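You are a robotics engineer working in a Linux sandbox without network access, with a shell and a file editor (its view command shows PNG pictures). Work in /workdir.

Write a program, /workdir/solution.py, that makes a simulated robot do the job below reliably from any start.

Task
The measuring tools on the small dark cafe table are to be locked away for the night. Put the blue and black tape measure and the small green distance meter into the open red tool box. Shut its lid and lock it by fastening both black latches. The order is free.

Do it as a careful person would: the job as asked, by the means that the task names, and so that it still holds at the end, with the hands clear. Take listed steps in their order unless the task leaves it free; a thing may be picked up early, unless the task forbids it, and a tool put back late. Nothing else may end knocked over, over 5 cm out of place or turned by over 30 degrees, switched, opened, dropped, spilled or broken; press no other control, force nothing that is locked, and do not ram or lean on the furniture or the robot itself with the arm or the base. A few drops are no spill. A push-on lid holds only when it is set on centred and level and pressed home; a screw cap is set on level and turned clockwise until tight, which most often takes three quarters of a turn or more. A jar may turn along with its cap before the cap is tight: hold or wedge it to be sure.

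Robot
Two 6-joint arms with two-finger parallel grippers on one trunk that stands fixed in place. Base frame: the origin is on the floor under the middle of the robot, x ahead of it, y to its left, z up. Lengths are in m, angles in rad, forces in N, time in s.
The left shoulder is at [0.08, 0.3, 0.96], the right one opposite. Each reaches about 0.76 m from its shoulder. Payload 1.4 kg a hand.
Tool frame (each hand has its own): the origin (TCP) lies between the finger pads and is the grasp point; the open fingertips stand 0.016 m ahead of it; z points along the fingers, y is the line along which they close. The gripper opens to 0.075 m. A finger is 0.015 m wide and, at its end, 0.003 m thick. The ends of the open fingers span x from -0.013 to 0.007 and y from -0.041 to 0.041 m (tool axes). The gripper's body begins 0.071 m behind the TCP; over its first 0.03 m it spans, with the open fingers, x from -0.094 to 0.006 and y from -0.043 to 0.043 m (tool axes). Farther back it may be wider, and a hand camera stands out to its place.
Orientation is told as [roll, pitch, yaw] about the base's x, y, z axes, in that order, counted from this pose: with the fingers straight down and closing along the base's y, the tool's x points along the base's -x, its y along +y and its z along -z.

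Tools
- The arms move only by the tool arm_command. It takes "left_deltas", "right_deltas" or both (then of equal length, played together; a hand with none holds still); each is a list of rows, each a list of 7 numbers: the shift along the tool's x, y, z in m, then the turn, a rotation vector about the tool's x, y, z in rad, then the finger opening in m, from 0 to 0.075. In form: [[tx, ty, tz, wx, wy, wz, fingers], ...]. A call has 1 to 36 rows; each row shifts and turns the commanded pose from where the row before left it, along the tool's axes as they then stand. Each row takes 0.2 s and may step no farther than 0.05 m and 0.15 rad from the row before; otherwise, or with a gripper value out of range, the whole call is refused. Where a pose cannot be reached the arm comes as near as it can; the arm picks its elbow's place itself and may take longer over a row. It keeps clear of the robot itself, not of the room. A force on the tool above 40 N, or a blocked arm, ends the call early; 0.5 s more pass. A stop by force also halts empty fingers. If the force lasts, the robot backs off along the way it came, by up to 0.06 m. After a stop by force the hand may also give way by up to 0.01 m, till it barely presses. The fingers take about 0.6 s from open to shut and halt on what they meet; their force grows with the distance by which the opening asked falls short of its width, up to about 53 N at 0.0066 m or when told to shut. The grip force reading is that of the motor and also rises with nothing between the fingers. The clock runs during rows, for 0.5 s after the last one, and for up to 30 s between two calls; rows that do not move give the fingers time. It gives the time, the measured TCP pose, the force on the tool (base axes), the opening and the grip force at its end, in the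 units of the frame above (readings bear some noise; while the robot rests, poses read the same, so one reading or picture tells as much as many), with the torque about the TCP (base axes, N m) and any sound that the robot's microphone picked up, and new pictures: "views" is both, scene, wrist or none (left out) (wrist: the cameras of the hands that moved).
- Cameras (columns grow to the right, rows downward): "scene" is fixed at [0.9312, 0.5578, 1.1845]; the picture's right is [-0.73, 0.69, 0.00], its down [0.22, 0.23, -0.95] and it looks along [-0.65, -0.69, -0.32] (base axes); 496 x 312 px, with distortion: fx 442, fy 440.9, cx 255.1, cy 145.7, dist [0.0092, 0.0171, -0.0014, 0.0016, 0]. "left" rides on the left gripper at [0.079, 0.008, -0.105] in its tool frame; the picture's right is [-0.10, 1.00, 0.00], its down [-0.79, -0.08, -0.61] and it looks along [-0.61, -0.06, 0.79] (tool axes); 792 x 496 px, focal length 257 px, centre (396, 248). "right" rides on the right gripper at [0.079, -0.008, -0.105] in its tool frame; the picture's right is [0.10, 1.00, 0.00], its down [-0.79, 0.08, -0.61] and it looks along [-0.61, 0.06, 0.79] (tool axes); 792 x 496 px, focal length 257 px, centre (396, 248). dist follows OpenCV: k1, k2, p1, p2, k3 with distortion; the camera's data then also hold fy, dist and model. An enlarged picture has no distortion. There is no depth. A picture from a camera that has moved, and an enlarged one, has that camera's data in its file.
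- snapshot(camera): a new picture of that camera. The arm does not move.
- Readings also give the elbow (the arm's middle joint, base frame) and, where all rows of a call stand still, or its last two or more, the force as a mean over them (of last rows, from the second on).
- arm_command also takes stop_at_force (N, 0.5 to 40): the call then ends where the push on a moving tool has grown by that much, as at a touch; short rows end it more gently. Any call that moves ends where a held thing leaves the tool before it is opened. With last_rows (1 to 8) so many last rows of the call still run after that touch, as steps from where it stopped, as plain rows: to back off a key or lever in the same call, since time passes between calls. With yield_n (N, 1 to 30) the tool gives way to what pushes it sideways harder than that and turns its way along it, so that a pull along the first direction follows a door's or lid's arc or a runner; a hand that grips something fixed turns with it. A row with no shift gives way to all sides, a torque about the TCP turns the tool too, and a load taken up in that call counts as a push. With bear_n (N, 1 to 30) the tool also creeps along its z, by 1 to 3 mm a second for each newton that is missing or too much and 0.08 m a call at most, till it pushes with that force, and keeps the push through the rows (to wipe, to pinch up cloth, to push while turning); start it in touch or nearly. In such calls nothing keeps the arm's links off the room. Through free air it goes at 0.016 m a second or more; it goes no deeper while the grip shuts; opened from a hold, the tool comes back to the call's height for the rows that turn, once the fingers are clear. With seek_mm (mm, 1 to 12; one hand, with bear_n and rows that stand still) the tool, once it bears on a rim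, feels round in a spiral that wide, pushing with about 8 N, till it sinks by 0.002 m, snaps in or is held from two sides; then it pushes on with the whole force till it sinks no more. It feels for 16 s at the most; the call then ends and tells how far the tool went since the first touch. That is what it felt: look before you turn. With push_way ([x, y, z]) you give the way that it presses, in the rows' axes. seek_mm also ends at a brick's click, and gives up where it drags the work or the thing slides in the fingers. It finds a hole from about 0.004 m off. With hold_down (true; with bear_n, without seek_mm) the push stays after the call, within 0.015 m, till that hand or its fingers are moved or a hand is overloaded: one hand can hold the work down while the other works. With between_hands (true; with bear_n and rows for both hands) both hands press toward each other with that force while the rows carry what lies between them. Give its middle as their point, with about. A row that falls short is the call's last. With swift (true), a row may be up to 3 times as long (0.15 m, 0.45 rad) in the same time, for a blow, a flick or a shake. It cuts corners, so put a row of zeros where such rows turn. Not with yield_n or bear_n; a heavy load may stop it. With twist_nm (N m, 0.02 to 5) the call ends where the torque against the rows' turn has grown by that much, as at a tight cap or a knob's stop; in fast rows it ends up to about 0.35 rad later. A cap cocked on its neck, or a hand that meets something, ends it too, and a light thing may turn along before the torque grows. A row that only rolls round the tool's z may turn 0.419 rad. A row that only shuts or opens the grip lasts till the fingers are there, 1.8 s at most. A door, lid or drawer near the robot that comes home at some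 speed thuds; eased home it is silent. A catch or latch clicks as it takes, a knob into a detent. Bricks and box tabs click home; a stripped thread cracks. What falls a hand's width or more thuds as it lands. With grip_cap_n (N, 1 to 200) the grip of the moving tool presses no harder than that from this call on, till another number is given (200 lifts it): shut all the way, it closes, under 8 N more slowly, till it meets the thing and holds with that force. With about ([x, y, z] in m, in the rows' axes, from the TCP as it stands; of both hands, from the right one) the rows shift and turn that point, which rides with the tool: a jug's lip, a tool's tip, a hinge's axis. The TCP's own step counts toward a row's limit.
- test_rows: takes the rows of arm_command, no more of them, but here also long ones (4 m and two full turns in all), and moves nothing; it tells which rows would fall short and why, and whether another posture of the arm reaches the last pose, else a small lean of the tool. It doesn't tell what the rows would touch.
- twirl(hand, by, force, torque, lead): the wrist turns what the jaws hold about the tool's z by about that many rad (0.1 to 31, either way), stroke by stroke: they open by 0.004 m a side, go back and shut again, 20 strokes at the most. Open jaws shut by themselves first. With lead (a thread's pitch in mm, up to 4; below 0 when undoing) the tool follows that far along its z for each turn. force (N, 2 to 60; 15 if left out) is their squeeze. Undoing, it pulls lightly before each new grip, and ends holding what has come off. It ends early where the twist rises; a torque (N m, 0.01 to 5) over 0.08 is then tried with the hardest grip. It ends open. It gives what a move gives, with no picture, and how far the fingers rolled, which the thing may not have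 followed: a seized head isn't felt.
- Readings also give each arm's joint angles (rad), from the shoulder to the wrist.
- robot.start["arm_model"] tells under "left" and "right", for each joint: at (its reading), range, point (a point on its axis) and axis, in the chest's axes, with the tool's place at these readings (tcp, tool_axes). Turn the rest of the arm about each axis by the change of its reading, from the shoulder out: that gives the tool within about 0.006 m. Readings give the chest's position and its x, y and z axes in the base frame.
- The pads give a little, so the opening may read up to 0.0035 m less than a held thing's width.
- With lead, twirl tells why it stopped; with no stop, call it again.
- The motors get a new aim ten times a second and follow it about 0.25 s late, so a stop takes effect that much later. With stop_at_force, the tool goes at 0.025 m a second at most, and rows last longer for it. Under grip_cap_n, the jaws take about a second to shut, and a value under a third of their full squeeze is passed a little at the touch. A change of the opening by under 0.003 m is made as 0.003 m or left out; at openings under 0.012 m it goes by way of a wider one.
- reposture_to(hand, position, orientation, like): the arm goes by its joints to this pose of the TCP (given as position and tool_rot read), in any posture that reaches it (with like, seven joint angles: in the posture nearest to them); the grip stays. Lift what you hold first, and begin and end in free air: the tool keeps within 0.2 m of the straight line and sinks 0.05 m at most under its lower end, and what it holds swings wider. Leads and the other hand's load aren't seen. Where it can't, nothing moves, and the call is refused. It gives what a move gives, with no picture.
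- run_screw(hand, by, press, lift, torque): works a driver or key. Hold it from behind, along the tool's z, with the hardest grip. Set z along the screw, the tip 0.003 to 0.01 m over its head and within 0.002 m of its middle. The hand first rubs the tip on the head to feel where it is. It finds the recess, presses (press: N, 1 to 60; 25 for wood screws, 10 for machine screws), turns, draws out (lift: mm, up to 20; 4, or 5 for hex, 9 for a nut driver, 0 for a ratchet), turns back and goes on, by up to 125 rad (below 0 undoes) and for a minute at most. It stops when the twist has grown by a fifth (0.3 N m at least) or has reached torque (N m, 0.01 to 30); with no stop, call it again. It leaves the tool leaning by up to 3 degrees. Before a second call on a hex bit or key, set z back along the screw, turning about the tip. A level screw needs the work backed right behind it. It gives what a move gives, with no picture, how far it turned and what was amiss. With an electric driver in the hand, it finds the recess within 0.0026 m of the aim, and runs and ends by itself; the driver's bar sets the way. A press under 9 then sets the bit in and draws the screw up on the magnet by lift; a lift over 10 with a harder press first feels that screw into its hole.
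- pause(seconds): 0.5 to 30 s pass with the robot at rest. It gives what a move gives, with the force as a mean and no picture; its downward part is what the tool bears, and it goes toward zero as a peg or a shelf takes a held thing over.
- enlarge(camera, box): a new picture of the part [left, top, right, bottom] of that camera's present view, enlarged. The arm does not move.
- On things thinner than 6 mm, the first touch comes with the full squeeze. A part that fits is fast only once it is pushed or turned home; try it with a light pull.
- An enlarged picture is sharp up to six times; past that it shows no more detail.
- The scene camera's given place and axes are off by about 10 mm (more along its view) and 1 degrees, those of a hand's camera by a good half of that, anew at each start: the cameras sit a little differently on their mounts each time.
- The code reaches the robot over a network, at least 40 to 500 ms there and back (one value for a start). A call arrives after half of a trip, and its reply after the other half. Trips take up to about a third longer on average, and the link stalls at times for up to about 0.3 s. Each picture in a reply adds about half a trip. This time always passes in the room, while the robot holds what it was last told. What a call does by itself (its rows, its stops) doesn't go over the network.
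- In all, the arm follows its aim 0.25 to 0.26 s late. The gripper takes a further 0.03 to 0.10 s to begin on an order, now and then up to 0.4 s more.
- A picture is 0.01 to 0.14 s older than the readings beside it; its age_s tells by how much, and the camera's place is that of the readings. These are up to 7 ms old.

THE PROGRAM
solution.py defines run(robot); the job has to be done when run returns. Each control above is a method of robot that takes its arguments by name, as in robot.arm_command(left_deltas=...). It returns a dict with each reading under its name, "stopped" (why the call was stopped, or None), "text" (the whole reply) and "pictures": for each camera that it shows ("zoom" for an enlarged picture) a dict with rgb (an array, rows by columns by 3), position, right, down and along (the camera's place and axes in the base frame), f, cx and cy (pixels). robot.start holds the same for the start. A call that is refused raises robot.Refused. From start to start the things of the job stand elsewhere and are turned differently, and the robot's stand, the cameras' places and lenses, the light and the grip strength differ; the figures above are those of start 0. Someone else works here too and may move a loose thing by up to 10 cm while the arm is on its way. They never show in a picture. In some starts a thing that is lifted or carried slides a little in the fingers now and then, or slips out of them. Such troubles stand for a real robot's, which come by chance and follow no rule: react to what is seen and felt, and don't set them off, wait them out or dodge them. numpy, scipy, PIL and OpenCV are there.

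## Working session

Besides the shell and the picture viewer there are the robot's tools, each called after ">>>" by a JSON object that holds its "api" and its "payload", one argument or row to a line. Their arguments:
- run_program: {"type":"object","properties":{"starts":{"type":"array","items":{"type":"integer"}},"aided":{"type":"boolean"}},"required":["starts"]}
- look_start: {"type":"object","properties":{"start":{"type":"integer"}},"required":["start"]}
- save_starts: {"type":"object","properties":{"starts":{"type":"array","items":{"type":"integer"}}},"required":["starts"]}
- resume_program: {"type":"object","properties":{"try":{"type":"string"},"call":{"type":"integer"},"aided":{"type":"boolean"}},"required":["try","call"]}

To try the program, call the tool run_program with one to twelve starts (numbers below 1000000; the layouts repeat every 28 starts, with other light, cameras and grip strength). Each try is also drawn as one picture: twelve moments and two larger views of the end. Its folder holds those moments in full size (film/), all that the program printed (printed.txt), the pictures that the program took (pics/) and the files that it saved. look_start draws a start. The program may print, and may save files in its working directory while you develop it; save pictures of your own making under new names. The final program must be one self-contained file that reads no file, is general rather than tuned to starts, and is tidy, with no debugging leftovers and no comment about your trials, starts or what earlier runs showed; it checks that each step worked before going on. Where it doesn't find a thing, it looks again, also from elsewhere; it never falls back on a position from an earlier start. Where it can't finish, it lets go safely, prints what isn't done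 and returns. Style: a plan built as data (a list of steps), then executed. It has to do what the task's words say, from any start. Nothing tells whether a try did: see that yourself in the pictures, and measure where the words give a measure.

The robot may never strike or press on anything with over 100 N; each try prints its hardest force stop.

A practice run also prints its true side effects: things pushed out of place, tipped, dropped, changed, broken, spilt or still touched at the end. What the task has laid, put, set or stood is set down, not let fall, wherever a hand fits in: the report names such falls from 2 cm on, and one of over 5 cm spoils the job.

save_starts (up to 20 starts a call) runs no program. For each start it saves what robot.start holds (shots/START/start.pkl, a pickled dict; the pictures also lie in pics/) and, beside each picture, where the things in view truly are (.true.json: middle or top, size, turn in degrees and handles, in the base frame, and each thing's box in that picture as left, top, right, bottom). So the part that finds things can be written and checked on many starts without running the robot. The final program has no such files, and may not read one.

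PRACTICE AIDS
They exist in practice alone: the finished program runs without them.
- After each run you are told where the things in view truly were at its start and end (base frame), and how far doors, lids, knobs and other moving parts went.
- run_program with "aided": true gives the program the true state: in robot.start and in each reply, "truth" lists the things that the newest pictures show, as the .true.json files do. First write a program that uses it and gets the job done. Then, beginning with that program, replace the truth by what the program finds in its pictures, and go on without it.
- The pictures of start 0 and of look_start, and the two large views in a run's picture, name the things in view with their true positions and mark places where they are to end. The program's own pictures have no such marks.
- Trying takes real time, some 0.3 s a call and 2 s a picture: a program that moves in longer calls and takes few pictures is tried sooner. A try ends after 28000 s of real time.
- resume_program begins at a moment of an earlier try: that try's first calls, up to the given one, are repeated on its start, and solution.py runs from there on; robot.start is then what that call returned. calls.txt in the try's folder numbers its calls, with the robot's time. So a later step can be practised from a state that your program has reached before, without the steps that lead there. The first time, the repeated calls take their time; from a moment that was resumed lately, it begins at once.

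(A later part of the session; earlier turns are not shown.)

```bash
cd /workdir && cat src/d_plan.py
```

```text
# ---------------------------------------------------------------- planning of motions

JOINT_REACH = np.array([0.4, 0.4, 0.3, 0.2, 0.15, 0.08])
OPEN_AIR = 0.04
AT_REST = np.array([-0.55, -0.15, 1.95, 1.3, np.pi / 2, 0.0])
Grasp = namedtuple('Grasp', 'cost hand pitch opening posture hold')
Setting = namedtuple('Setting', 'cost posture place')
Transfer = namedtuple('Transfer', 'cost packing grasp packer')
PITCHES, GOOD_PITCH = np.arange(-0.6, 1.21, 0.15), 0.35


class Stuck(Exception):
    """A step can't go on as planned."""


def other_hand(hand):
    return HANDS[1 - HANDS.index(hand)]


def room_obstacles(world):
    """The table, the space beside and behind the box where other things stand, and the trunk."""
    box, base = world.box(), np.eye(4)
    return [block(box, (-0.6, -0.8, -0.2), (0.6, 0.6, 0.0), 0.02),
            block(box, (0.1, -0.8, 0), (0.6, -0.26, 0.05)),
            block(box, (-0.4, -0.8, 0), (0.1, -0.23, 0.17)),
            block(box, (-0.7, 0.17, 0), (-0.21, 0.8, 0.9)),
            block(base, (-0.12, -0.43, 0.77), (0.15, 0.43, 0.845)),
            block(base, (-0.12, -0.36, 0.845), (0.125, 0.36, 1.02))]


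def arm_obstacles(world, hand, q):
    arm = world.arm(hand)
    links, elbow, wrist = arm.links(q), arm.points[2], arm.points[3]
    return [block(arm.forward(q), (-0.095, -0.062, -0.2), (0.11, 0.062, 0.016)),
            block(links[3], arm.wrist - (0.11, 0.04, 0.1), arm.wrist + 0.04),
            block(links[2], np.minimum(elbow, wrist) - 0.04, np.maximum(elbow, wrist) + 0.04)]


def lid_obstacles(world, angle, give=0.0):
    frame = world.box() @ lid_frame(angle)
    return [block(frame, LID_SPAN[0], np.add(LID_SPAN[1], (0.005, 0, 0)), give),
            block(frame, (0.1, -0.07, LID_THICK), (0.14, 0.07, LID_THICK + 0.035))]


def latch_obstacles(world, sides=(-1, 1)):
    return [block(world.box() @ latch_frame(side, world.latches[side]), *LATCH_SPAN) for side in sides]


def box_obstacles(world, hollow):
    """The box without its lid: solid from outside, or with thick walls from inside."""
    box = world.box()
    if not hollow:
        return [block(box, *BOX_SPAN)]
    return ([block(box, *span, 0.006) for span in wall_spans(0.03)]
            + [block(box, (-BOX_HALF, -BOX_HALF, -0.1), (BOX_HALF, BOX_HALF, WALL), 0.03)])


def thing_obstacle(thing, give=0.006):
    return block(thing.pose, -thing.half, thing.half + (0, 0, thing.knob), give)


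def obstacles_for(world, hand, other_posture, hollow=False, without=None):
    """All that one arm has to keep clear of."""
    return (room_obstacles(world) + arm_obstacles(world, other_hand(hand), other_posture)
            + box_obstacles(world, hollow) + lid_obstacles(world, world.lid) + latch_obstacles(world)
            + [thing_obstacle(t) for t in world.things if t is not without and t.pose is not None
               and (hollow or not world.is_packed(t))])


def way_out(body, obstacles, q, way, length, clear=OPEN_AIR):
    """Postures that lead from a tight place along a way, dodging, till the hand is in the clear."""
    path, drift = [np.array(q)], np.zeros(6)
    usual = np.repeat([0.003, 0.03], 3)
    for step in range(int(length / 0.01) + 8):
        here = body.arm.forward(path[-1])
        if step * 0.01 >= length and body.gaps(path[-1], obstacles).min() > clear:
            break

        def postures(x):
            shift = 0.01 * way + x[:, :3] - np.outer(x[:, :3] @ way, way)
            return body.arm.solve(pose(here[:3, 3] + shift, turn(x[:, 3:]) @ here[:3, :3]))

        def cost(x):
            ahead = postures(x)
            return (body.crowding(ahead, obstacles) + (np.abs(ahead - path[-1]).max(1) > 0.25)
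                    + 0.004 * (((x - 0.5 * drift) / usual) ** 2).sum(1))

        drift = search(cost, 0.5 * drift, usual, 5, 36)[1]
        ahead = postures(drift[None])[0]
        if body.arm.slack(ahead) <= 0:
            break
        path.append(ahead)


def curve(controls, count):
    t, k = np.linspace(0, 1, count)[:, None], np.arange(5)
    return (np.array([1, 4, 6, 4, 1]) * t ** k * (1 - t) ** (4 - k)) @ controls


def way_between(body, obstacles, first, last):
    """Postures on a smooth way through the open air between two postures."""
    limits = body.arm.room() + (0.1, -0.1)
    limits = np.array([np.min([limits[:, 0], first, last], 0), np.max([limits[:, 1], first, last], 0)]).T

    def ways(x, count):
        ends = [np.broadcast_to(q, (len(x), 1, 6)) for q in (first, last)]
        return curve(np.concatenate([ends[0], x.reshape(-1, 3, 6).clip(*limits.T), ends[1]], 1), count)

    def cost(x):
        path = ways(x, 18)[:, 1:-1]
        gaps = body.gaps(path.reshape(-1, 6), obstacles).min(1).reshape(len(x), -1)
        length = np.linalg.norm(np.diff(ways(x, 18), axis=1) * JOINT_REACH, axis=2).sum(1)
        return length + 400 * (np.maximum(OPEN_AIR + 0.005 - gaps, 0) ** 2).sum(1)

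    straight = np.linspace(first, last, 5)[1:4].ravel()
    wanted = min(OPEN_AIR, body.gaps([first, last], obstacles).min()) - 0.002
    best = (-1.0, None)
    for spread in (0, 0.25, 0.4, 0.6):
        controls = search(cost, straight, np.full(18, spread), 16, 48)[1] if spread else straight
        path = ways(controls[None], 80)[0]
        best = max(best, (body.gaps(path, obstacles).min(), path), key=lambda b: b[0])
        if best[0] > wanted * (0.7 if spread else 1):
            break
    if best[0] < min(0.012, wanted):
        raise Stuck('no free way for the arm')
    return best[1]


def sight_gap(obstacles, eyes, point):
    """How closely the lines of sight from some eyes to a point pass the obstacles."""
    line = point + np.linspace(0.1, 1, 12)[:, None, None] * (eyes - point)
    points = np.vstack([line.reshape(-1, 3).T, np.ones(line.size // 3)])
    return np.min([distance_to(obstacle, points).reshape(12, -1).min(0) for obstacle in obstacles], 0)


def plan_look(world, hand, obstacles, now, target, wish):
    """A posture in open air from which a hand's camera has a clear view of a point and the box."""
    arm, lens = world.arm(hand), world.lenses[hand]
    body = Body(arm, WIDE)
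    corners = carry(world.box(), BOX_BODY.corners)
    blinds = box_obstacles(world, True) + lid_obstacles(world, world.lid) + latch_obstacles(world)

    def off_view(eyes, points, border):
        ahead = carry(inverse(eyes), points)
        u, v = np.moveaxis(lens.pixels(ahead) - lens.centre, -1, 0) / lens.focal
        beyond = np.max([np.abs(u) - 1.5, -0.93 - v, v + 0.13 - 0.9 * np.maximum(np.abs(u) - 0.5, 0)], 0)
        return np.clip(beyond / border + 1, 0, 3) + 3 * (ahead[..., 2] < 0.05)

    def cost(q):
        eyes = arm.forward(q) @ world.mounts[hand]
        costs = (off_view(eyes, [target], 0.3)[:, 0] + np.minimum(off_view(eyes, corners, 0.1), 1).mean(1)
                 + 2 * np.clip(1 - sight_gap(blinds, eyes[:, :3, 3], target) / 0.015, 0, 2)
                 + 0.5 * np.linalg.norm((q - now) * JOINT_REACH, axis=1) + wish(q, eyes[:, :3, 3]))
        hopeful = costs < 4
        costs[hopeful] += 12 * body.crowding(q[hopeful], obstacles, 0.011)
        return costs + 100 * ~hopeful

    return explore(cost, (-0.4, -0.5, 0.6, -0.8, 0.7, -1.9), (1.4, 1.2, 2.3, 1.45, 2.4, 1.9))[1]


def level_frame(thing):
    """A frame in a thing's middle with z up and y across it, and its half sizes in that frame."""
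    up = np.argmax(np.abs(thing.pose[2, :3]))
    across = min((k for k in range(3) if k != up), key=lambda k: thing.half[k])
    z = np.eye(3)[up] * np.sign(thing.pose[2, up])
    axes = np.c_[np.cross(np.eye(3)[across], z), np.eye(3)[across], z]
    return pose((0, 0, 0), axes), np.abs(axes.T) @ thing.half


def grip_frames(half, flip, pitch, lean=0.0, along=0.0):
    """The tool in a thing's level frame, with the pads on its two sides."""
    height = max(0.004, 0.021 - half[2])
    position = np.stack(np.broadcast_arrays(along, 0 * pitch, height), -1)
    return pose(position, about(Z, flip) @ about(X, lean) @ FINGERS_DOWN @ about(Y, pitch))


def load_points(thing, hold):
    return carry(hold, block_points(-thing.half, thing.half, 0.014))


def plan_grasps(world, hand, thing, obstacles, pitches):
    """For each pitch of the fingers along a thing, the best way for a hand to take it."""
    arm, (level, half) = world.arm(hand), level_frame(thing)
    opening = min(WIDE, 2 * half[1] + 0.026)
    body = Body(arm, opening)
    shifts = (-0.02,) if thing.knob and abs(level[2, 2]) < 0.5 else (-0.3, 0, 0.3) * half[:1]
    most_lean = 0.5 if half[2] > half[1] else 0.25
    flip, lean, along = (g.ravel() for g in np.meshgrid((0, np.pi), np.linspace(-1, 1, 11) * most_lean, shifts))
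    along = along * (level[0, 0] or 1)
    grasps = []
    for pitch in pitches:
        tools = thing.pose @ level @ grip_frames(half, flip, np.full(len(flip), pitch), lean, along)
        postures = arm.solve(shifted(tools, np.outer(np.abs(np.sin(lean)) * opening * 0.4, Z)
                                     * (half[2] < half[1])))
        costs = (body.crowding(postures, obstacles) + 0.12 * (lean / most_lean) ** 2
                 + 0.2 * (along / half[0]) ** 2 + 0.05 * pitch ** 2)
        k = np.argmin(costs)
        hold = inverse(level @ grip_frames(half, flip[k], np.array(pitch), 0.0, along[k]))
        grasps.append(Grasp(costs[k], hand, pitch, opening, postures[k], hold))
    return grasps


def plan_setting(world, hand, thing, hold, obstacles, floor, corners, most_tilt, wish):
    """The best place to set a held thing down, between two corners on a floor in the box's frame."""
    arm, (level, half) = world.arm(hand), level_frame(thing)
    body = Body(arm, min(WIDE, 2 * half[1] + 0.014), load_points(thing, hold))

    def places(x):
        axes = about(Z, x[:, 2]) @ about(X, x[:, 3]) @ about(Y, x[:, 4])
        height = floor + np.abs(axes[:, 2]) @ half
        return world.box() @ pose(np.c_[x[:, :2], height], axes) @ inverse(level)

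    def cost(x):
        return (body.crowding(arm.solve(places(x) @ inverse(hold)), obstacles)
                + 0.3 * x[:, 3] ** 2 + 2 * x[:, 4] ** 2)

    limits = np.array([np.pi, most_tilt, min(most_tilt, 0.15)])
    best = explore(lambda x: cost(x) + wish(places(x)), np.r_[corners[0], -limits], np.r_[corners[1], limits])[1]
    place = places(best[None])[0]
    return Setting(cost(best[None])[0], arm.solve(place @ inverse(hold)), place)


def plan_packing(world, hand, thing, hold, toward=(0, 0)):
    """Where in the box to set a held thing down, if it may be toward one of the corners."""
    half = level_frame(thing)[1]
    pull = 6 * world.box()[:3, :2] @ toward
    return plan_setting(world, hand, thing, hold, obstacles_for(world, hand, AT_REST, True, thing), WALL,
                        ((-0.09, -0.09), (0.09, 0.09)), 0.28 if half[2] > half[1] else 0.42,
                        lambda places: -(places[:, :3, 3] - world.box()[:3, 3]) @ pull)


@contextmanager
def supposing(thing, place):
    before, thing.pose = thing.pose, place
    try:
        yield
    finally:
        thing.pose = before


def plan_sharing(world, hand, thing, hold, later):
    """Where in the box to set a held thing down, so that room is left for a later thing."""
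    with supposing(thing, None):
        transfer = plan_transfer(world, later)
    packer = transfer.packer or transfer.grasp.hand
    later_hold = good_hold(later) if transfer.packer else transfer.grasp.hold
    options = []
    for corner in ((1, 1), (1, -1), (-1, 1), (-1, -1)):
        setting = plan_packing(world, hand, thing, hold, corner)
        with supposing(thing, setting.place):
            total = setting.cost + plan_packing(world, packer, later, later_hold).cost
        options.append(setting._replace(cost=total + transfer.cost - transfer.packing))
    return min(options, key=lambda setting: setting.cost)


def good_hold(thing):
    level, half = level_frame(thing)
    return inverse(level @ grip_frames(half, 0.0, np.array(GOOD_PITCH)))


def plan_staging(world, hand, thing, hold, packer):
    """Where on the table to set a held thing down, so that the packer can take it well from there."""
    arm, (level, half) = world.arm(packer), level_frame(thing)
    body = Body(arm, min(WIDE, 2 * half[1] + 0.026))
    obstacles = obstacles_for(world, packer, AT_REST, without=thing)
    grips = [level @ grip_frames(half, flip, np.array(GOOD_PITCH)) for flip in (0, np.pi)]

    def next_grasp(places):
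        return np.min([body.crowding(arm.solve(places @ grip), obstacles) for grip in grips], 0)

    return plan_setting(world, hand, thing, hold, obstacles_for(world, hand, AT_REST, without=thing), 0.0,
                        ((0.2, -0.13), (0.3, 0.07)), 0.06, next_grasp)


def plan_transfer(world, thing):
    """The best way to get a thing into the box: at once, or by way of a better place on the table."""
    grasps, options = [], []
    for hand in HANDS:
        obstacles = obstacles_for(world, hand, AT_REST, without=thing)
        grasps += plan_grasps(world, hand, thing, obstacles, PITCHES)
    grasps.sort(key=lambda grasp: grasp.cost)
    for grasp in grasps:
        if grasp.cost + 0.1 < min([1.5] + [option.cost for option in options]) and -0.2 < grasp.pitch < 0.7:
            packing = plan_packing(world, grasp.hand, thing, grasp.hold).cost
            options.append(Transfer(grasp.cost + packing, packing, grasp, None))
    if all(option.cost > 0.6 for option in options):
        packing, packer = min((plan_packing(world, hand, thing, good_hold(thing)).cost, hand) for hand in HANDS)
        for grasp in grasps[:3]:
            staging = plan_staging(world, grasp.hand, thing, grasp.hold, packer).cost
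            options.append(Transfer(grasp.cost + staging + packing + 0.15, packing, grasp, packer))
    return min(options, key=lambda option: option.cost)


def packing_order(world):
    """The two things, in the order in which they are best packed."""
    def cost(thing, later):
        transfer = plan_transfer(world, thing)
        hold = good_hold(thing) if transfer.packer else transfer.grasp.hold
        sharing = plan_sharing(world, transfer.packer or transfer.grasp.hand, thing, hold, later)
        return transfer.cost - transfer.packing + sharing.cost

    if any(map(world.is_packed, world.things)):
        return world.things
    return min((world.things, world.things[::-1]), key=lambda order: cost(*order))


def plan_stroke(world, hand, opening, tools_at, stations, low, high, wish):
    """The best of a family of strokes, as a function from a station's numbers to the posture there.

    tools_at(x, *numbers) gives the tool's poses; each station is (numbers, obstacles).
    """
    body = Body(world.arm(hand), opening)

    def cost(x):
        total, before = wish(x), None
        for numbers, obstacles in stations:
            q, hopeful = body.arm.solve(tools_at(x, *numbers)), total < 40
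            total[hopeful] += body.crowding(q[hopeful], obstacles) + 0.2 * np.exp(-body.arm.slack(q[hopeful]).clip(0) / 0.08)
            total[~hopeful] += 50 + 50 * np.maximum(-body.arm.slack(q[~hopeful]), 0)
            if before is not None:
                total += 0.05 * ((q - before) ** 2).sum(1)
            before = q
        return total

    least, best = explore(cost, low, high)
    if least > 5:
        raise Stuck('no room for the stroke')
    return lambda *numbers: world.arm(hand).solve(tools_at(best[None], *numbers)[0])


def fixed_obstacles(world, hand, other_posture, height):
    """The room, the other arm, and the box up to a height, which the fingertips may touch."""
    return (room_obstacles(world) + arm_obstacles(world, other_hand(hand), other_posture)
            + [block(world.box(), (-BOX_HALF, -BOX_HALF, 0), (BOX_HALF, BOX_HALF, height), 0.03)])


def plan_lowering(world, hand, other_posture):
    """The stroke that lowers the lid between the open fingers, which stand astride its side edge."""
    first = max(world.lid, 0.3)

    def tools_at(x, angle, out=0.0):
        flip, reach, tilt, twist = x[:, 0] > 0, x[:, 1], x[:, 2], x[:, 3]
        yaw = x[:, 4] + (x[:, 5] - x[:, 4]) * angle / first
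        axes = about(Z, yaw) @ about(X, tilt) @ about(Y, twist) @ about(X, np.pi / 2) @ about(Z, np.pi * flip)
        lower_tip = np.c_[reach, np.full(len(x), BOX_HALF - 0.02 + out), np.zeros(len(x))]
        centre = lower_tip + axes[:, :, 1] * (WIDE * (0.5 - flip))[:, None] - axes[:, :, 2] * FINGERTIP
        return world.box() @ lid_frame(angle) @ pose(centre, axes)

    fixed = fixed_obstacles(world, hand, other_posture, BOX_HEIGHT) + latch_obstacles(world)
    stations = [((first - 0.05, 0.075), fixed + lid_obstacles(world, first))]
    stations += [((angle,), fixed + lid_obstacles(world, angle + 0.04, 0.025))
                 for angle in np.linspace(first - 0.05, 0.03, 4)]
    stations.append(((0.03, 0.07), fixed + lid_obstacles(world, 0.0, 0.025)))
    return plan_stroke(world, hand, WIDE, tools_at, stations,
                       (-1, 0.17, 0.05, -0.15, -0.6, -0.6), (1, 0.215, 0.3, 0.15, 0.6, 0.6),
                       lambda x: 2 * (x[:, 2] - 0.2) ** 2 + x[:, 3] ** 2 - 4 * x[:, 1]
                       + 0.2 * (x[:, 4:] ** 2).sum(1))


def plan_bearing(world, hand, other_posture):
    """The stroke that sets the shut fingertips on the lid's top, behind its handle."""
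    def tools_at(x, height):
        axes = about(X, x[:, 3]) @ about(Y, x[:, 4]) @ about(Z, x[:, 2]) @ FINGERS_DOWN
        tip = np.c_[x[:, :2], np.full(len(x), LID_THICK + height)]
        return world.box() @ lid_frame(0.0) @ pose(tip - axes[:, :, 2] * FINGERTIP, axes)

    obstacles = (fixed_obstacles(world, hand, other_posture, BOX_HEIGHT) + latch_obstacles(world)
                 + lid_obstacles(world, 0.0, 0.03))
    return plan_stroke(world, hand, 0.0, tools_at, [((height,), obstacles) for height in (0.05, -0.005)],
                       (0.04, -0.02, -np.pi, -0.6, -0.5), (0.08, 0.05, np.pi, 0.6, 0.2),
                       lambda x: 0.5 * x[:, 3] ** 2 + (x[:, 4] + 0.3) ** 2 + 20 * x[:, 1] ** 2)


def plan_latching(world, hand, other_posture, side):
    """The stroke that swings a latch up, with the shut fingertips against its outer face."""
    def tools_at(x, angle, out=0.0):
        share = min(max(angle / LATCH_OPEN, 0), 1)
        heading, slope = (share * x[:, 1:3] + (1 - share) * x[:, 3:5]).T
        axes = about(Z, heading) @ about(Y, -np.pi / 2 - slope) @ about(Z, x[:, 0])
        latch = latch_frame(side, angle)
        bulk = np.abs(latch[:3, 0] @ axes)[:, :2] @ (0.0075, 0.003)
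        tip = spot(latch, (0.004, 0, 0.032 - 0.005 * share)) + np.outer(bulk, latch[:3, 0]) + out * X
        return world.box() @ pose(tip - axes[:, :, 2] * FINGERTIP, axes)

    obstacles = (fixed_obstacles(world, hand, other_posture, HINGE[2] + LID_THICK)
                 + latch_obstacles(world, [-side]))
    stations = [(numbers, obstacles) for numbers in ((1.8, 0.06), (1.8,), (0.9,), (0.0,), (0.0, 0.06))]
    return plan_stroke(world, hand, 0.0, tools_at, stations,
                       (-np.pi, -0.9, -0.2, -0.6, -0.2), (np.pi, 0.9, 0.45, 0.6, 0.6),
                       lambda x: x[:, 1:] ** 2 @ (0.2, 0.3, 1.0, 0.6) + 0.05 * np.cos(x[:, 0]) ** 2)
```

```bash
cd /workdir && head -20 runs/014_start8/trace.txt | cut -c1-250; ls runs/014_start8 runs/014_start8/ov | head -40; cat src/c_sight.py
```

```text
   discover d scene True [   0.65 3633.77] at [260.  10.  14.] up2 err [3. 3. 0.] 1
   discover t scene True [0. 0.] at [168.  51.  33.] up2 err [2. 2. 0.] -1
   confirm d left True [   0.81 3710.58] at [280.  31.  14.] up2 err [-26.   2.   0.] 3
   confirm t left True [   0.75 1653.37] at [176.  78.  33.] up2 err [-23. -11.   0.] -7
   confirm d right None [46.    0.98  5.1 ] at [274.  38.  14.] up2 err [-27.  -7.   0.] 3
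   confirm t right False [0. 0.] at [170.  84.  33.] up2 err [-22. -20.   0.] -6
   discover t right False [0. 0.] at [170.  84.  33.] up2 err [-22. -20.   0.] -6
#4 t5 l n5 p[42.37 23.49 88.52] F[ 3.4 -0.5 -0.2] o0.0749   <survey/look_from>
#5 look left False [102.     0.55  27.8 ] box [502.26 -52.11 731.98] [136.02  77.88]  <survey/look_from>
#6 t9 l n14 p[41.47 20.4  91.42] F[-2.6 -0.7  0. ] o0.0749   <survey/look_from>
#7 look left True [80.    0.91 13.87] box [497.02 -49.24 730.72] [135.8   77.89]  <survey/look_from>
   confirm d left True [   0.78 4008.62] at [281.  31.  14.] up2 err [-27.   2.   0.] 1
   confirm t left True [   0.78 1136.18] at [178.  79.  33.] up2 err [-25. -10.   0.] -6
#8 t16 l n24 p[50.35 22.39 94.79] F[4.  1.7 0.4] o0.0749   <survey/look_from>
#9 look left False [124.     0.89  70.52] box [496.23 -47.56 730.97] [135.67  77.9 ]  <survey/look_from>
#10 t22 l n22 p[37.18 27.15 87.81] F[-0.7 -0.9  1. ] o0.0749   <survey/look_from>
#11 look left True [97.    0.93 15.22] box [500.52 -48.74 732.28] [135.9   77.89]  <survey/look_from>
   confirm d left True [   0.82 3748.95] at [277.  29.  14.] up2 err [-23.   1.  -0.] 2
   confirm t left True [   0.78 1745.13] at [173.  77.  33.] up2 err [-20. -12.   0.] -7
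#12 t27 l n17 p[44.41 31.22 85.13] F[ 5.1  3.1 -1.6] o0.0749   <survey/look_from>
runs/014_start8:
calls.txt
film
film.png
log.pkl
ov
pics
printed.txt
solution.py
trace.txt

runs/014_start8/ov:
005l.jpg
007l.jpg
009l.jpg
011l.jpg
013l.jpg
017l.jpg
019l.jpg
021l.jpg
030l.jpg
039l.jpg
048l.jpg
056l.jpg
065l.jpg
074l.jpg
083l.jpg
092l.jpg
094l.jpg
103l.jpg
105l.jpg


# ---------------------------------------------------------------- pictures

HANDS = ('left', 'right')
NEAR = 0.01


def colour_maps(rgb):
    """How surely each pixel is red, green or blue (0 to 1), and how strong and how pure its red is."""
    r, g, b = cv2.GaussianBlur(rgb.astype(np.float32), (0, 0), 0.7).transpose(2, 0, 1)
    red = (r - np.maximum(g, b) - 1.5 * np.maximum(g - b, 0)) / (r + 25)
    green = (g - np.maximum(r, b)) / (g + 25)
    blue = (b - np.maximum(r, g)) / (b + 25)
    return {'red': np.clip((red - 0.17) / 0.15, 0, 1), 'green': np.clip((green - 0.04) / 0.1, 0, 1),
            'blue': np.clip((blue - 0.07) / 0.14, 0, 1), 'redness': r - (g + b) / 2,
            'purity': (r - np.maximum(g, b)) / (r + 8)}


def sample(image, pixels):
    pixels = pixels.astype(np.float32)
    return cv2.remap(image, pixels[..., 0], pixels[..., 1], cv2.INTER_LINEAR,
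                     borderMode=cv2.BORDER_REPLICATE)


class Lens:
    """A pinhole camera with a picture of a given size; points are in its own frame."""

    def __init__(self, focal, centre, shape):
        self.focal, self.centre, self.shape = focal, np.array(centre, float), tuple(shape)
        self.matrix = np.array([[focal, 0, centre[0]], [0, focal, centre[1]], [0, 0, 1]])

    def smaller(self, factor):
        return Lens(self.focal / factor, (self.centre + 0.5) / factor - 0.5,
                    [size // factor for size in self.shape])

    def pixels(self, points):
        return points[..., :2] / np.maximum(points[..., 2:], NEAR) * self.focal + self.centre

    def rays(self, pixels):
        flat = (np.asarray(pixels, float) - self.centre) / self.focal
        return np.concatenate([flat, np.ones(flat.shape[:-1] + (1,))], -1)

    def holds(self, pixels, border=0):
        return ((pixels >= border) & (pixels <= np.array(self.shape[::-1]) - 1 - border)).all(-1)

    def canvas(self):
        return np.zeros(self.shape, np.uint8)

    def paint(self, canvas, solid, frame, value=1):
        points = carry(frame, solid.corners)
        if points[:, 2].min() < NEAR:
            a, b = carry(frame, solid.ends[:, 0]), carry(frame, solid.ends[:, 1])
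            cut = (a[:, 2] < NEAR) != (b[:, 2] < NEAR)
            a, b = a[cut], b[cut]
            points = np.vstack([points[points[:, 2] >= NEAR],
                                a + (b - a) * ((NEAR - a[:, 2]) / (b[:, 2] - a[:, 2]))[:, None]])
        if len(points) > 2:
            outline = cv2.convexHull((self.pixels(points) * 16).astype(np.int32))
            cv2.fillConvexPoly(canvas, outline, int(value), shift=4)

    def paint_balls(self, canvas, centres, radii):
        coarse, distances = self.smaller(4), np.linalg.norm(centres, axis=1)
        ahead = (centres[:, 2] > 0) & (distances > radii)
        if ahead.any():
            rays = unit(coarse.rays(np.mgrid[:coarse.shape[1], :coarse.shape[0]].T)).astype(np.float32)
            cones = centres[ahead] / np.sqrt(distances[ahead] ** 2 - radii[ahead] ** 2)[:, None]
            hit = ((rays @ cones.T.astype(np.float32)).max(-1) > 1).astype(np.uint8)
            canvas |= cv2.resize(hit, self.shape[::-1], interpolation=cv2.INTER_NEAREST)


class Picture:
    """One picture, free of distortion, with the arms' readings that go with it."""

    def __init__(self, camera, data, joints, openings):
        self.camera, self.joints, self.openings = camera, joints, openings
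        self.rgb = np.ascontiguousarray(data['rgb'])
        self.lens = Lens(data['f'], (data['cx'] - 0.5, data['cy'] - 0.5), self.rgb.shape[:2])
        if data.get('dist') is not None:
            bent = self.lens.matrix.copy()
            bent[1, 1] = data.get('fy', data['f'])
            self.rgb = cv2.undistort(self.rgb, bent, np.array(data['dist']), None, self.lens.matrix)
        axes = Rotation.from_matrix(np.c_[data['right'], data['down'], data['along']]).as_matrix()
        self.told = pose(data['position'], axes)
        self.maps = colour_maps(self.rgb)
        self.eye, self.fitted = None, False

    def red_edges(self, pixels, outward, reach):
        """How far along each outward direction the red ends, and whether it does."""
        steps = np.arange(-reach - 5, reach + 5.1, 0.5)
        line = pixels[:, None] + outward[:, None] * steps[:, None]
        drop = ndimage.correlate1d(sample(self.maps['red'], line), np.r_[[1] * 8, 0, [-1] * 8] / 8, 1,
                                   mode='nearest') * (np.abs(steps) <= reach)
        rows, best = np.arange(len(pixels)), np.argmax(drop - 0.3 * np.abs(steps) / reach, 1)
        round_it = (best[:, None] + np.arange(-7, 6)).clip(1, len(steps) - 2)
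        redness = sample(self.maps['redness'], line)
        fall = np.maximum(redness[rows[:, None], round_it - 1] - redness[rows[:, None], round_it + 1], 0)
        fall = np.maximum(fall - 0.4 * fall.max(1, keepdims=True), 0) + 1e-6
        return (fall * steps[round_it]).sum(1) / fall.sum(1), drop[rows, best] > 0.6

    def contrast(self):
        level = np.log(cv2.GaussianBlur(self.rgb.astype(np.float32), (0, 0), 0.8) + 20)
        return np.sqrt((cv2.Sobel(level, -1, 1, 0) ** 2 + cv2.Sobel(level, -1, 0, 1) ** 2).sum(2))


class CloseUp:
    """A small square view round a point of a picture, against which poses of a shape are tried."""

    def __init__(self, picture, point, span, grain):
        ahead = point - picture.eye[:3, 3]
        self.depth, size = np.linalg.norm(ahead), int(span / grain)
        across = unit(np.cross(picture.eye[:3, 1], ahead))
        self.eye = pose(picture.eye[:3, 3], np.c_[across, np.cross(unit(ahead), across), unit(ahead)])
        self.lens = Lens(self.depth / grain, ((size - 1) / 2,) * 2, (size, size))
        self.rays = self.lens.rays(np.mgrid[:size, :size].T) @ self.eye[:3, :3].T
        local = self.rays @ picture.eye[:3, :3]
        self.maps, self.pixels = picture.maps, picture.lens.pixels(local)
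        self.shown = picture.lens.holds(self.pixels, 2) & (local[..., 2] > NEAR)
        self.layers = self.colour = self.worth = None

    def depths(self, solid, frame):
        """How far off each pixel shows a solid; infinite where it doesn't."""
        eye, rays = spot(inverse(frame), self.eye[:3, 3]), self.rays.reshape(-1, 3) @ frame[:3, :3]
        return solid.entry(eye, rays).reshape(self.shown.shape)

    def seek(self, layers, colour):
        """Look for a shape by its colour."""
        self.layers, self.colour = layers, colour * self.shown
        self.worth = ((1 - 2 * colour) * self.shown).astype(np.float32)

    def seek_before_red(self, solids):
        """Look for solids by their whole outline, where all else that is shown is red."""
        purity = sample(self.maps['purity'], self.pixels)
        usual = max(0.3, np.percentile(purity[self.shown], 80)) if self.shown.any() else 1.0
        self.seek(lambda eye: [(solid, True) for solid in solids], np.clip((0.76 - purity / usual) / 0.25, 0, 1))

    def drawn(self, place):
        seen, canvas = inverse(self.eye) @ place, self.lens.canvas()
        for solid, coloured in self.layers(inverse(seen)[:3, 3]):
            self.lens.paint(canvas, solid, seen, coloured)
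        return canvas

    def costs(self, places):
        return np.array([cv2.sumElems(self.worth * self.drawn(place))[0] for place in places])

    def agreement(self, place):
        """The overlap of the drawn colour with the seen, and how much of it shows, in square mm."""
        canvas = self.drawn(place) * self.shown
        near = cv2.dilate(canvas, np.ones((15, 15), np.uint8))
        both = (canvas * self.colour).sum()
        grain = np.linalg.norm(place[:3, 3] - self.eye[:3, 3]) / self.lens.focal * 1000
        return 2 * both / max(canvas.sum() + (near * self.colour).sum(), 1), canvas.sum() * grain ** 2


# A finger's outline as its hand's camera sees it: x, thickness and z in the tool frame.
FINGER_OUTLINE = np.array([
    (11.7, 19.6, -58.9), (8.1, 21.8, -50.8), (6.4, 17.5, -35.5), (7.1, 10.9, -22.0),
    (6.4, 7.0, -10.5), (5.0, 4.5, 9.6), (7.0, 1.0, 14.5), (3.5, -0.3, 14.9), (-5.9, 0.1, 15.6),
    (-20.6, 0.2, -2.0), (-41.0, 1.3, -26.6)]) / 1000


def mount_error(pictures, mount):
    """How a hand's camera sits off its told mount, from its own open fingers; None if unclear."""
    lens, contrast = pictures[0].lens, np.median([p.contrast() for p in pictures], 0)
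    x, thick, z = FINGER_OUTLINE.T
    corners = np.array([np.c_[x, side * (WIDE / 2 + thick), z] for side in (-1, 1)])
    runs = np.diff(corners, axis=1)
    points = np.concatenate([corners[:, :-1] + t * runs for t in (0.17, 0.5, 0.83)]).reshape(-1, 3)
    runs = np.concatenate([runs] * 3).reshape(-1, 3)
    shifts = np.mgrid[-14:15, -14:15, -14:15:2].reshape(3, -1).T / 1000
    soft = cv2.GaussianBlur(np.minimum(contrast, 0.8), (0, 0), 1.0)
    fit = sample(soft, lens.pixels(carry(inverse(mount), points) - shifts[:, None])).mean(1)
    error = np.r_[shifts[np.argmax(fit - 160 * (shifts ** 2).sum(1))], 0, 0, 0]
    usual = np.repeat([0.017, 0.027], 3)

    def seen(six, where=points):
        return lens.pixels(carry(inverse(mount @ nudge(six)), where))

    for reach in (4, 2.5):
        pixels = seen(error)
        across = unit(seen(error, points + 0.01 * runs) - pixels)[:, ::-1] * (1, -1)
        steps = np.arange(-reach, reach + 0.1, 0.25)
        line = sample(contrast, pixels[:, None] + across[:, None] * steps[:, None])
        best = np.argmax(np.minimum(line, 1.5) * (1 - 0.3 * np.abs(steps) / reach) + 0.01 * line, 1)
        found = (line[np.arange(len(best)), best] > 0.25) & (np.abs(steps[best]) < reach)
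        edges = pixels + across * steps[best][:, None]
        result = least_squares(
            lambda z: np.r_[((seen(z * usual) - edges) * across).sum(1) * found / 0.7, z],
            error / usual, loss='cauchy')
        error = result.x * usual
    return error if (found & (np.abs(result.fun[:-6]) < 1.5)).mean() > 0.6 else None


# ---------------------------------------------------------------- what is known of the scene

BOX, LID, SCENE, PLAY = slice(0, 4), 4, slice(5, 11), slice(11, 17)
ARM = {'left': slice(17, 29), 'right': slice(29, 41)}
MOUNT = {'left': slice(41, 47), 'right': slice(47, 53)}
Fit = namedtuple('Fit', 'share state spread')
NO_FIT = Fit(0.0, None, None)
# The part of the table, in the box's frame, on which the things are looked for.
TABLE_X, TABLE_Y = (-0.15, 0.43), (-0.27, 0.22)
OUTLINE_AREA = 1200


class World:
    """A Kalman filter over the box, its lid and the errors of both arms and all three cameras.

    The red box is the landmark: each picture of its outline corrects all of these together.
    """

    def __init__(self, start):
        self.chains = {h: Chain(start['arm_model'][h], np.array(start['chest position'])) for h in HANDS}
        self.state, doubt = np.zeros(53), np.zeros(53)
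        doubt[BOX], doubt[LID] = (0.04, 0.04, 0.03, 0.15), 0.1
        doubt[SCENE] = (0.008, 0.008, 0.014, 0.014, 0.014, 0.014)
        for hand in HANDS:
            doubt[ARM[hand]] = (0.012, 0.012, 0.012, 0.012, 0.012, 0.004,
                                0.02, 0.02, 0.02, 0.05, 0.025, 0.025)
            doubt[MOUNT[hand]] = (0.005, 0.005, 0.005, 0.007, 0.007, 0.007)
        self.spread = np.diag(doubt ** 2)
        self.latches = {-1: LATCH_OPEN, 1: LATCH_OPEN}
        self.things = [tape_measure(), distance_meter()]
        self.portraits = {hand: [] for hand in HANDS}
        own = [picture for picture in self.pictures(start) if picture.camera in HANDS]
        self.lenses = {picture.camera: picture.lens for picture in own}
        self.mounts = {picture.camera: self.told_mount(picture) for picture in own}

    def box(self, state=None):
        state = self.state if state is None else state
        return pose(state[..., :3], about(Z, state[..., 3]))

    @property
    def lid(self):
        return self.state[LID]

    def arm(self, hand, state=None):
        state = self.state if state is None else state
        return TrueChain(self.chains[hand], state[..., ARM[hand]])

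    def pictures(self, reply):
        joints = {h: np.array(reply[h + '_joint angles'])[self.chains[h].used] for h in HANDS}
        openings = {h: reply[h + '_opening'] for h in HANDS}
        return [Picture(camera, data, joints, openings) for camera, data in reply['pictures'].items()]

    def told_mount(self, picture):
        return inverse(self.chains[picture.camera].forward(picture.joints[picture.camera])) @ picture.told

    def mount(self, picture, state):
        return self.told_mount(picture) @ nudge(state[..., MOUNT[picture.camera]])

    def eye(self, picture, state):
        """Where the picture's camera truly was."""
        if picture.camera not in HANDS:
            return picture.told @ nudge(state[..., SCENE])
        tool = self.arm(picture.camera, state).forward(picture.joints[picture.camera])
        return tool @ nudge(state[..., PLAY]) @ self.mount(picture, state)

    def robot_mask(self, picture, lens, eye, depth=np.inf):
< truncated lines 311-345 >
...orth * canvas)[0])
            return np.array(costs)
        return cost

    def find_box(self, picture):
        """Find the open box anywhere in a picture, and tell whether its outline fitted."""
        picture.eye = self.eye(picture, self.state)
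        fit = self.red_fit(picture, self.robot_mask(picture, picture.lens, picture.eye), 3)
        patches = cv2.morphologyEx((picture.maps['red'] > 0.5).astype(np.uint8), cv2.MORPH_CLOSE,
                                   np.ones((7, 7), np.uint8))
        _, _, sizes, middles = cv2.connectedComponentsWithStats(patches)

        def states(samples):
            return np.c_[samples, np.tile(self.state[LID + 1:], (len(samples), 1))]

        def cost(samples):
            turned_away = np.cos(samples[:, 3] - np.arctan2(samples[:, 1], samples[:, 0])) > 0.2
            return fit(states(samples)) + 2000 * (samples[:, LID] - 1.4) ** 2 + 500 * turned_away

        found = []
        for k in 1 + np.argsort(-sizes[1:, 4])[:2]:
            distance = picture.lens.focal * math.sqrt(0.1 / sizes[k, 4])
            foot = spot(picture.eye, picture.lens.rays(middles[k]) * distance) - 0.17 * Z
            if distance < 2.0:
                found += [search(cost, np.r_[foot, heading, 1.4], (0.06, 0.06, 0.04, 0.3, 0.05), 10, 48)
                          for heading in np.linspace(0.5, 1.5, 7) * np.pi]
        found = [search(cost, guess, (0.02, 0.02, 0.015, 0.08, 0.04), 12)
                 for _, guess in sorted(found, key=lambda f: f[0])[:3]]
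        fits = [self.fit_outline(picture, states(guess[None])[0], self.spread) for _, guess in found]
        return self.adopt(picture, max(fits, key=lambda fit: fit.share, default=NO_FIT))

    def outline_marks(self, picture, mask, state):
        """Points of the box's outline that the picture can show: on which part, where, which way."""
        seen = inverse(self.eye(picture, state)) @ self.box(state)
        parts = self.red_parts(state)
        others = [(LATCH_BODY, latch_frame(*latch)) for latch in self.latches.items()]
        others += [(thing.body, inverse(self.box(state)) @ thing.pose) for thing in self.things
                   if thing.pose is not None and not self.is_packed(thing)]
        marks = []
        for k, (solid, frame) in enumerate(parts):
            points, outward = solid.outline(inverse(seen @ frame)[:3, 3], 0.008)
            ahead = carry(seen @ frame, points)
            pixels = picture.lens.pixels(ahead)
            shown = (ahead[:, 2] > 0.03) & picture.lens.holds(pixels, 5)
            shown[shown] = mask[tuple(pixels[shown, ::-1].astype(int).T)] == 0
            for other, other_frame in [parts[1 - k]] + others:
                eye = inverse(seen @ other_frame)[:3, 3]
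                for step in (0.006, -0.003):
                    rays = carry(inverse(other_frame) @ frame, points + step * outward) - eye
                    shown &= np.isinf(other.entry(eye, rays))
            across = unit((outward @ (seen @ frame)[:3, :3].T)[:, :2])
            marks.append((np.full(shown.sum(), k), points[shown], across[shown]))
        return [np.concatenate(column) for column in zip(*marks)]

    def mark_pixels(self, picture, states, part, points):
        seen = inverse(self.eye(picture, states)) @ self.box(states)
        on_lid = carry(seen @ lid_frame(states[:, LID]), points)
        return picture.lens.pixels(np.where(part[:, None] == 1, on_lid, carry(seen, points)))

    def fit_outline(self, picture, before, spread):
        """A state, corrected by the box's outline in a picture."""
        picture.eye = self.eye(picture, before)
        depth = np.linalg.norm(spot(self.box(before), 0.2 * Z) - picture.eye[:3, 3])
        mask = self.robot_mask(picture, picture.lens, picture.eye, depth + 0.05)
        spread = spread.copy()
        spread[PLAY, PLAY] = np.diag(np.repeat([0.0015, 0.004], 3) ** 2)
        steps = np.vstack([np.zeros(len(before)), 1e-6 * np.eye(len(before))])
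        state = before + self.rough_step(picture, mask, before + steps, spread)
        for reach in (14, 8, 5, 3, 3):
            part, points, across = self.outline_marks(picture, mask, state)
            if len(part) < 25:
                return NO_FIT
            pixels = self.mark_pixels(picture, state + steps, part, points)
            slopes = ((pixels[1:] - pixels[0]) * across).sum(2).T / 1e-6
            misses, found = picture.red_edges(pixels[0], across, reach)
            misses, left = misses + slopes @ (state - before), np.zeros(len(part))
            for _ in range(5):
                weights = found / (1 + (left / max(0.6, reach / 5)) ** 2) / max(1.0, reach / 4) ** 2
                after = np.linalg.solve(np.eye(len(state)) + spread @ (slopes.T * weights) @ slopes, spread)
                step = after @ slopes.T @ (weights * misses)
                left = misses - slopes @ step
            state = before + step
        surprise = step @ np.linalg.solve(spread, step)
        picture.note = (len(part), (found & (np.abs(left) < 1.2)).mean(), surprise)
        share = ((found & (np.abs(left) < 1.2)).sum() - 6) / len(part)
        return Fit(share * (surprise < 40), state, (after + after.T) / 2)

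    def adopt(self, picture, fit):
        picture.fitted = fit.share > 0.53
        picture.eye = self.eye(picture, fit.state if picture.fitted else self.state)
        if not picture.fitted:
            return False
        for thing in self.things:
            if self.is_packed(thing):
                thing.pose = self.box(fit.state) @ inverse(self.box()) @ thing.pose
            elif thing.pose is not None:
                thing.pose = shifted(thing.pose, (fit.state - self.state)[2] * Z)
        self.state, self.spread = fit.state, fit.spread
        self.state[PLAY], self.spread[PLAY], self.spread[:, PLAY] = 0, 0, 0
        return True

    def rough_step(self, picture, mask, states, spread):
        """The change of the first state that best covers the red, where the doubt is wide."""
        seen = inverse(self.eye(picture, states)) @ self.box(states)
        slopes = np.c_[six_of(inverse(seen[0]) @ seen[1:]), states[1:, LID] - states[0, LID]].T / 1e-6
        doubt = slopes @ spread @ slopes.T
        if np.diag(doubt)[3:].max() < 0.012 ** 2 and np.diag(doubt)[:3].max() < 0.005 ** 2:
            return 0.0
        gain = spread @ slopes.T @ np.linalg.solve(doubt, np.linalg.cholesky(doubt))
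        fit = self.red_fit(picture, mask, 4)
        return gain @ search(lambda z: fit(states[0] + z @ gain.T) + 3 * (z ** 2).sum(1),
                             np.zeros(7), np.full(7, 1.3), 16)[1]

    def unsettle(self, shift, lid_angle=None):
        """Allow that the box was pushed by about so much, and that the lid is now near an angle."""
        self.spread[BOX, BOX] += np.diag([shift, shift, 0, 4 * shift]) ** 2
        if lid_angle is not None:
            self.state[LID], self.spread[LID], self.spread[:, LID] = lid_angle, 0, 0
            self.spread[LID, LID] = 0.1 ** 2

    def learn(self, picture):
        """Take in a picture; where the box isn't as expected, allow that it was moved."""
        hand = picture.camera
        if hand in HANDS and picture.openings[hand] > WIDE - 0.001 and len(self.portraits[hand]) < 4:
            self.portraits[hand].append(picture)
            if len(self.portraits[hand]) in (1, 4):
                self.learn_mount(hand)
        fit = self.fit_outline(picture, self.state, self.spread)
        if fit.share < 0.7 and fit is not NO_FIT:
            spread = self.spread.copy()
            spread[:LID + 1, :LID + 1] += np.diag([0.04, 0.04, 0, 0.2, 0.3]) ** 2
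            moved = self.fit_outline(picture, self.state, spread)
            fit = moved if moved.share > fit.share + 0.15 else fit
        return self.adopt(picture, fit)

    def learn_mount(self, hand):
        pictures, where = self.portraits[hand], MOUNT[hand]
        error = mount_error(pictures, self.told_mount(pictures[0]))
        if error is not None:
            noise = np.repeat([0.0015, 0.008], 3) * (2 if len(pictures) == 1 else 1)
            gain = self.spread[:, where] @ np.linalg.inv(self.spread[where, where] + np.diag(noise ** 2))
            self.state = self.state + gain @ (error - self.state[where])
            self.spread = self.spread - gain @ self.spread[where]

    def over_box(self, point):
        return np.abs(spot(inverse(self.box()), point)[:2]).max() < BOX_HALF

    def is_packed(self, thing):
        return (thing.pose is not None and self.over_box(thing.pose[:3, 3])
                and thing.pose[2, 3] < self.box()[2, 3] + BOX_HEIGHT - 0.04)

    def close_up(self, picture, thing, point, span, grain):
        """A view round a point, in which to look for a thing: by its colour or, in the box, its outline."""
        view, box = CloseUp(picture, point, span, grain), self.box()
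        view.shown &= self.robot_mask(picture, view.lens, view.eye, view.depth) == 0
        others = [(other.hull, other.pose) for other in self.things if other is not thing and other.pose is not None]
        others.append((LID_BLOCK, box @ lid_frame(self.lid)))
        if self.over_box(point):
            view.shown &= np.isfinite(view.depths(BOX_MOUTH, box))
            for solid, frame in others:
                view.shown &= np.isinf(view.depths(solid, frame))
            view.seek_before_red([thing.body])
            return view
        others += [(BOX_BLOCK, box)] + [(LATCH_BODY, box @ latch_frame(*latch)) for latch in self.latches.items()]
        for solid, frame in others:
            view.shown &= view.depths(solid, frame) > view.depth
        view.seek(thing.layers, sample(picture.maps[thing.colour], view.pixels))
        return view

    def confirm(self, thing, picture):
        """Refine a thing's pose near where it was: True if it is there, False if not, None if hidden."""
        view = self.close_up(picture, thing, thing.pose[:3, 3], 2 * thing.half[0] + 0.06, 0.0007)
        least_area = OUTLINE_AREA if self.is_packed(thing) else thing.least_area
        if view.agreement(thing.pose)[1] < least_area / 3:
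            return None

        def places(x):
            return pose(thing.pose[:3, 3] + x * (1, 1, 0), about(Z, x[:, 2]) @ thing.pose[:3, :3])

        usual = np.array([0.005, 0.005, 0.08])
        best = search(lambda x: view.costs(places(x)) + 6 * ((x / usual) ** 2).sum(1),
                      np.zeros(3), 1.3 * usual, 12, 36)[1]
        place = places(best[None])[0]
        overlap, area = view.agreement(place)
        picture.note = (overlap, area)
        if overlap < (0.7 if area > 2 * least_area else 0.5) or area < least_area / 3:
            return False
        thing.pose = place
        return True

    def blob_spots(self, lens, eye, colour, height, least_area):
        """The points, at a height over the table, of a view's patches of colour; the largest first."""
        patches = cv2.morphologyEx((colour > 0.5).astype(np.uint8), cv2.MORPH_CLOSE, np.ones((5, 5), np.uint8))
        _, _, sizes, middles = cv2.connectedComponentsWithStats(patches)
        for k in 1 + np.argsort(-sizes[1:, 4]):
            ray = eye[:3, :3] @ lens.rays(middles[k])
            depth = (self.box()[2, 3] + height - eye[2, 3]) / min(ray[2], -1e-6)
            if sizes[k, 4] * (1000 * depth / lens.focal) ** 2 > least_area:
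                yield eye[:3, 3] + depth * ray

    def likely_spots(self, thing, picture):
        """Places where a picture shows the thing's colour on the table, or anything in the box."""
        spots = []
        for point in self.blob_spots(picture.lens, picture.eye, picture.maps[thing.colour], thing.half[2], 60):
            x, y, _ = spot(inverse(self.box()), point)
            if (TABLE_X[0] < x < TABLE_X[1] and TABLE_Y[0] < y < TABLE_Y[1] and not self.over_box(point)
                    and all(np.linalg.norm(point - other) > 0.03 for other in spots)):
                spots.append(point)
        view = self.close_up(picture, thing, spot(self.box(), 0.03 * Z), 0.34, 0.002)
        inside = self.blob_spots(view.lens, view.eye, view.colour, thing.half[2], OUTLINE_AREA)
        return spots[:4] + [point for point in inside if self.over_box(point)][:2]

    def discover(self, thing, picture):
        """Search a picture for a thing, in any way that it may lie."""
        found = []
        for point in self.likely_spots(thing, picture):
            view = self.close_up(picture, thing, point, 2 * thing.half[0] + 0.09, 0.0012)
            inside = self.over_box(point)
            for rest in thing.rests:
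                def places(x):
                    return thing.resting(self.box()[2, 3] + WALL * inside, rest, *x.T)

                def cost(x):
                    return view.costs(places(x))

                tries = [search(cost, np.r_[point[:2], heading], (0.012, 0.012, 0.4), 7, 30)
                         for heading in np.arange(6) * np.pi / 3]
                worth, best = search(cost, min(tries, key=lambda t: t[0])[1], (0.003, 0.003, 0.1), 8, 30)
                overlap, area = view.agreement(places(best))
                picture.note = (overlap, area)
                upright = rest is thing.rests[0]
                least = (0.8, OUTLINE_AREA) if inside else (0.7, thing.least_area) if upright else (0.8, 1000)
                if overlap > least[0] and area > least[1]:
                    found.append((worth * (1.15 if upright and not inside else 1), places(best)))
                    if overlap > 0.85 and not inside:
                        break
        if found:
            thing.pose = min(found, key=lambda f: f[0])[1]
        return bool(found)

    def latch_view(self, picture, side):
        """A view of a latch before the red front of the shut box."""
        box = self.box()
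        view = CloseUp(picture, spot(box @ latch_frame(side, 0.3), (0, 0, 0.02)), 0.1, 0.0004)
        behind = [np.isfinite(view.depths(solid, box @ frame)) for solid, frame in RED_FRONT]
        view.shown &= np.any(behind, 0) & (self.robot_mask(picture, view.lens, view.eye, view.depth) == 0)
        view.seek_before_red(LATCH_PARTS)
        return view

    def measure_latch(self, picture, side):
        """Take a latch's angle from a picture; tell whether it showed clearly."""
        view = self.latch_view(picture, side)

        def places(x):
            return self.box() @ shifted(latch_frame(side, x[:, 0]), x[:, 1:])

        def cost(x):
            return view.costs(places(x)) + 10 * ((x[:, 1:] / 0.0015) ** 2).sum(1)

        angles = np.outer(np.linspace(0, LATCH_OPEN, 15), (1, 0, 0, 0))
        best = search(cost, angles[np.argmin(cost(angles))], (0.08, 0.002, 0.002, 0.002), 20, 42)[1]
        overlap, area = view.agreement(places(best[None])[0])
        picture.note = (overlap, area, np.degrees(best[0]), *best[1:] * 1000)
        if overlap < 0.8 or area < 300:
            return False
        self.latches[side] = max(best[0], 0.0)
        return True
```

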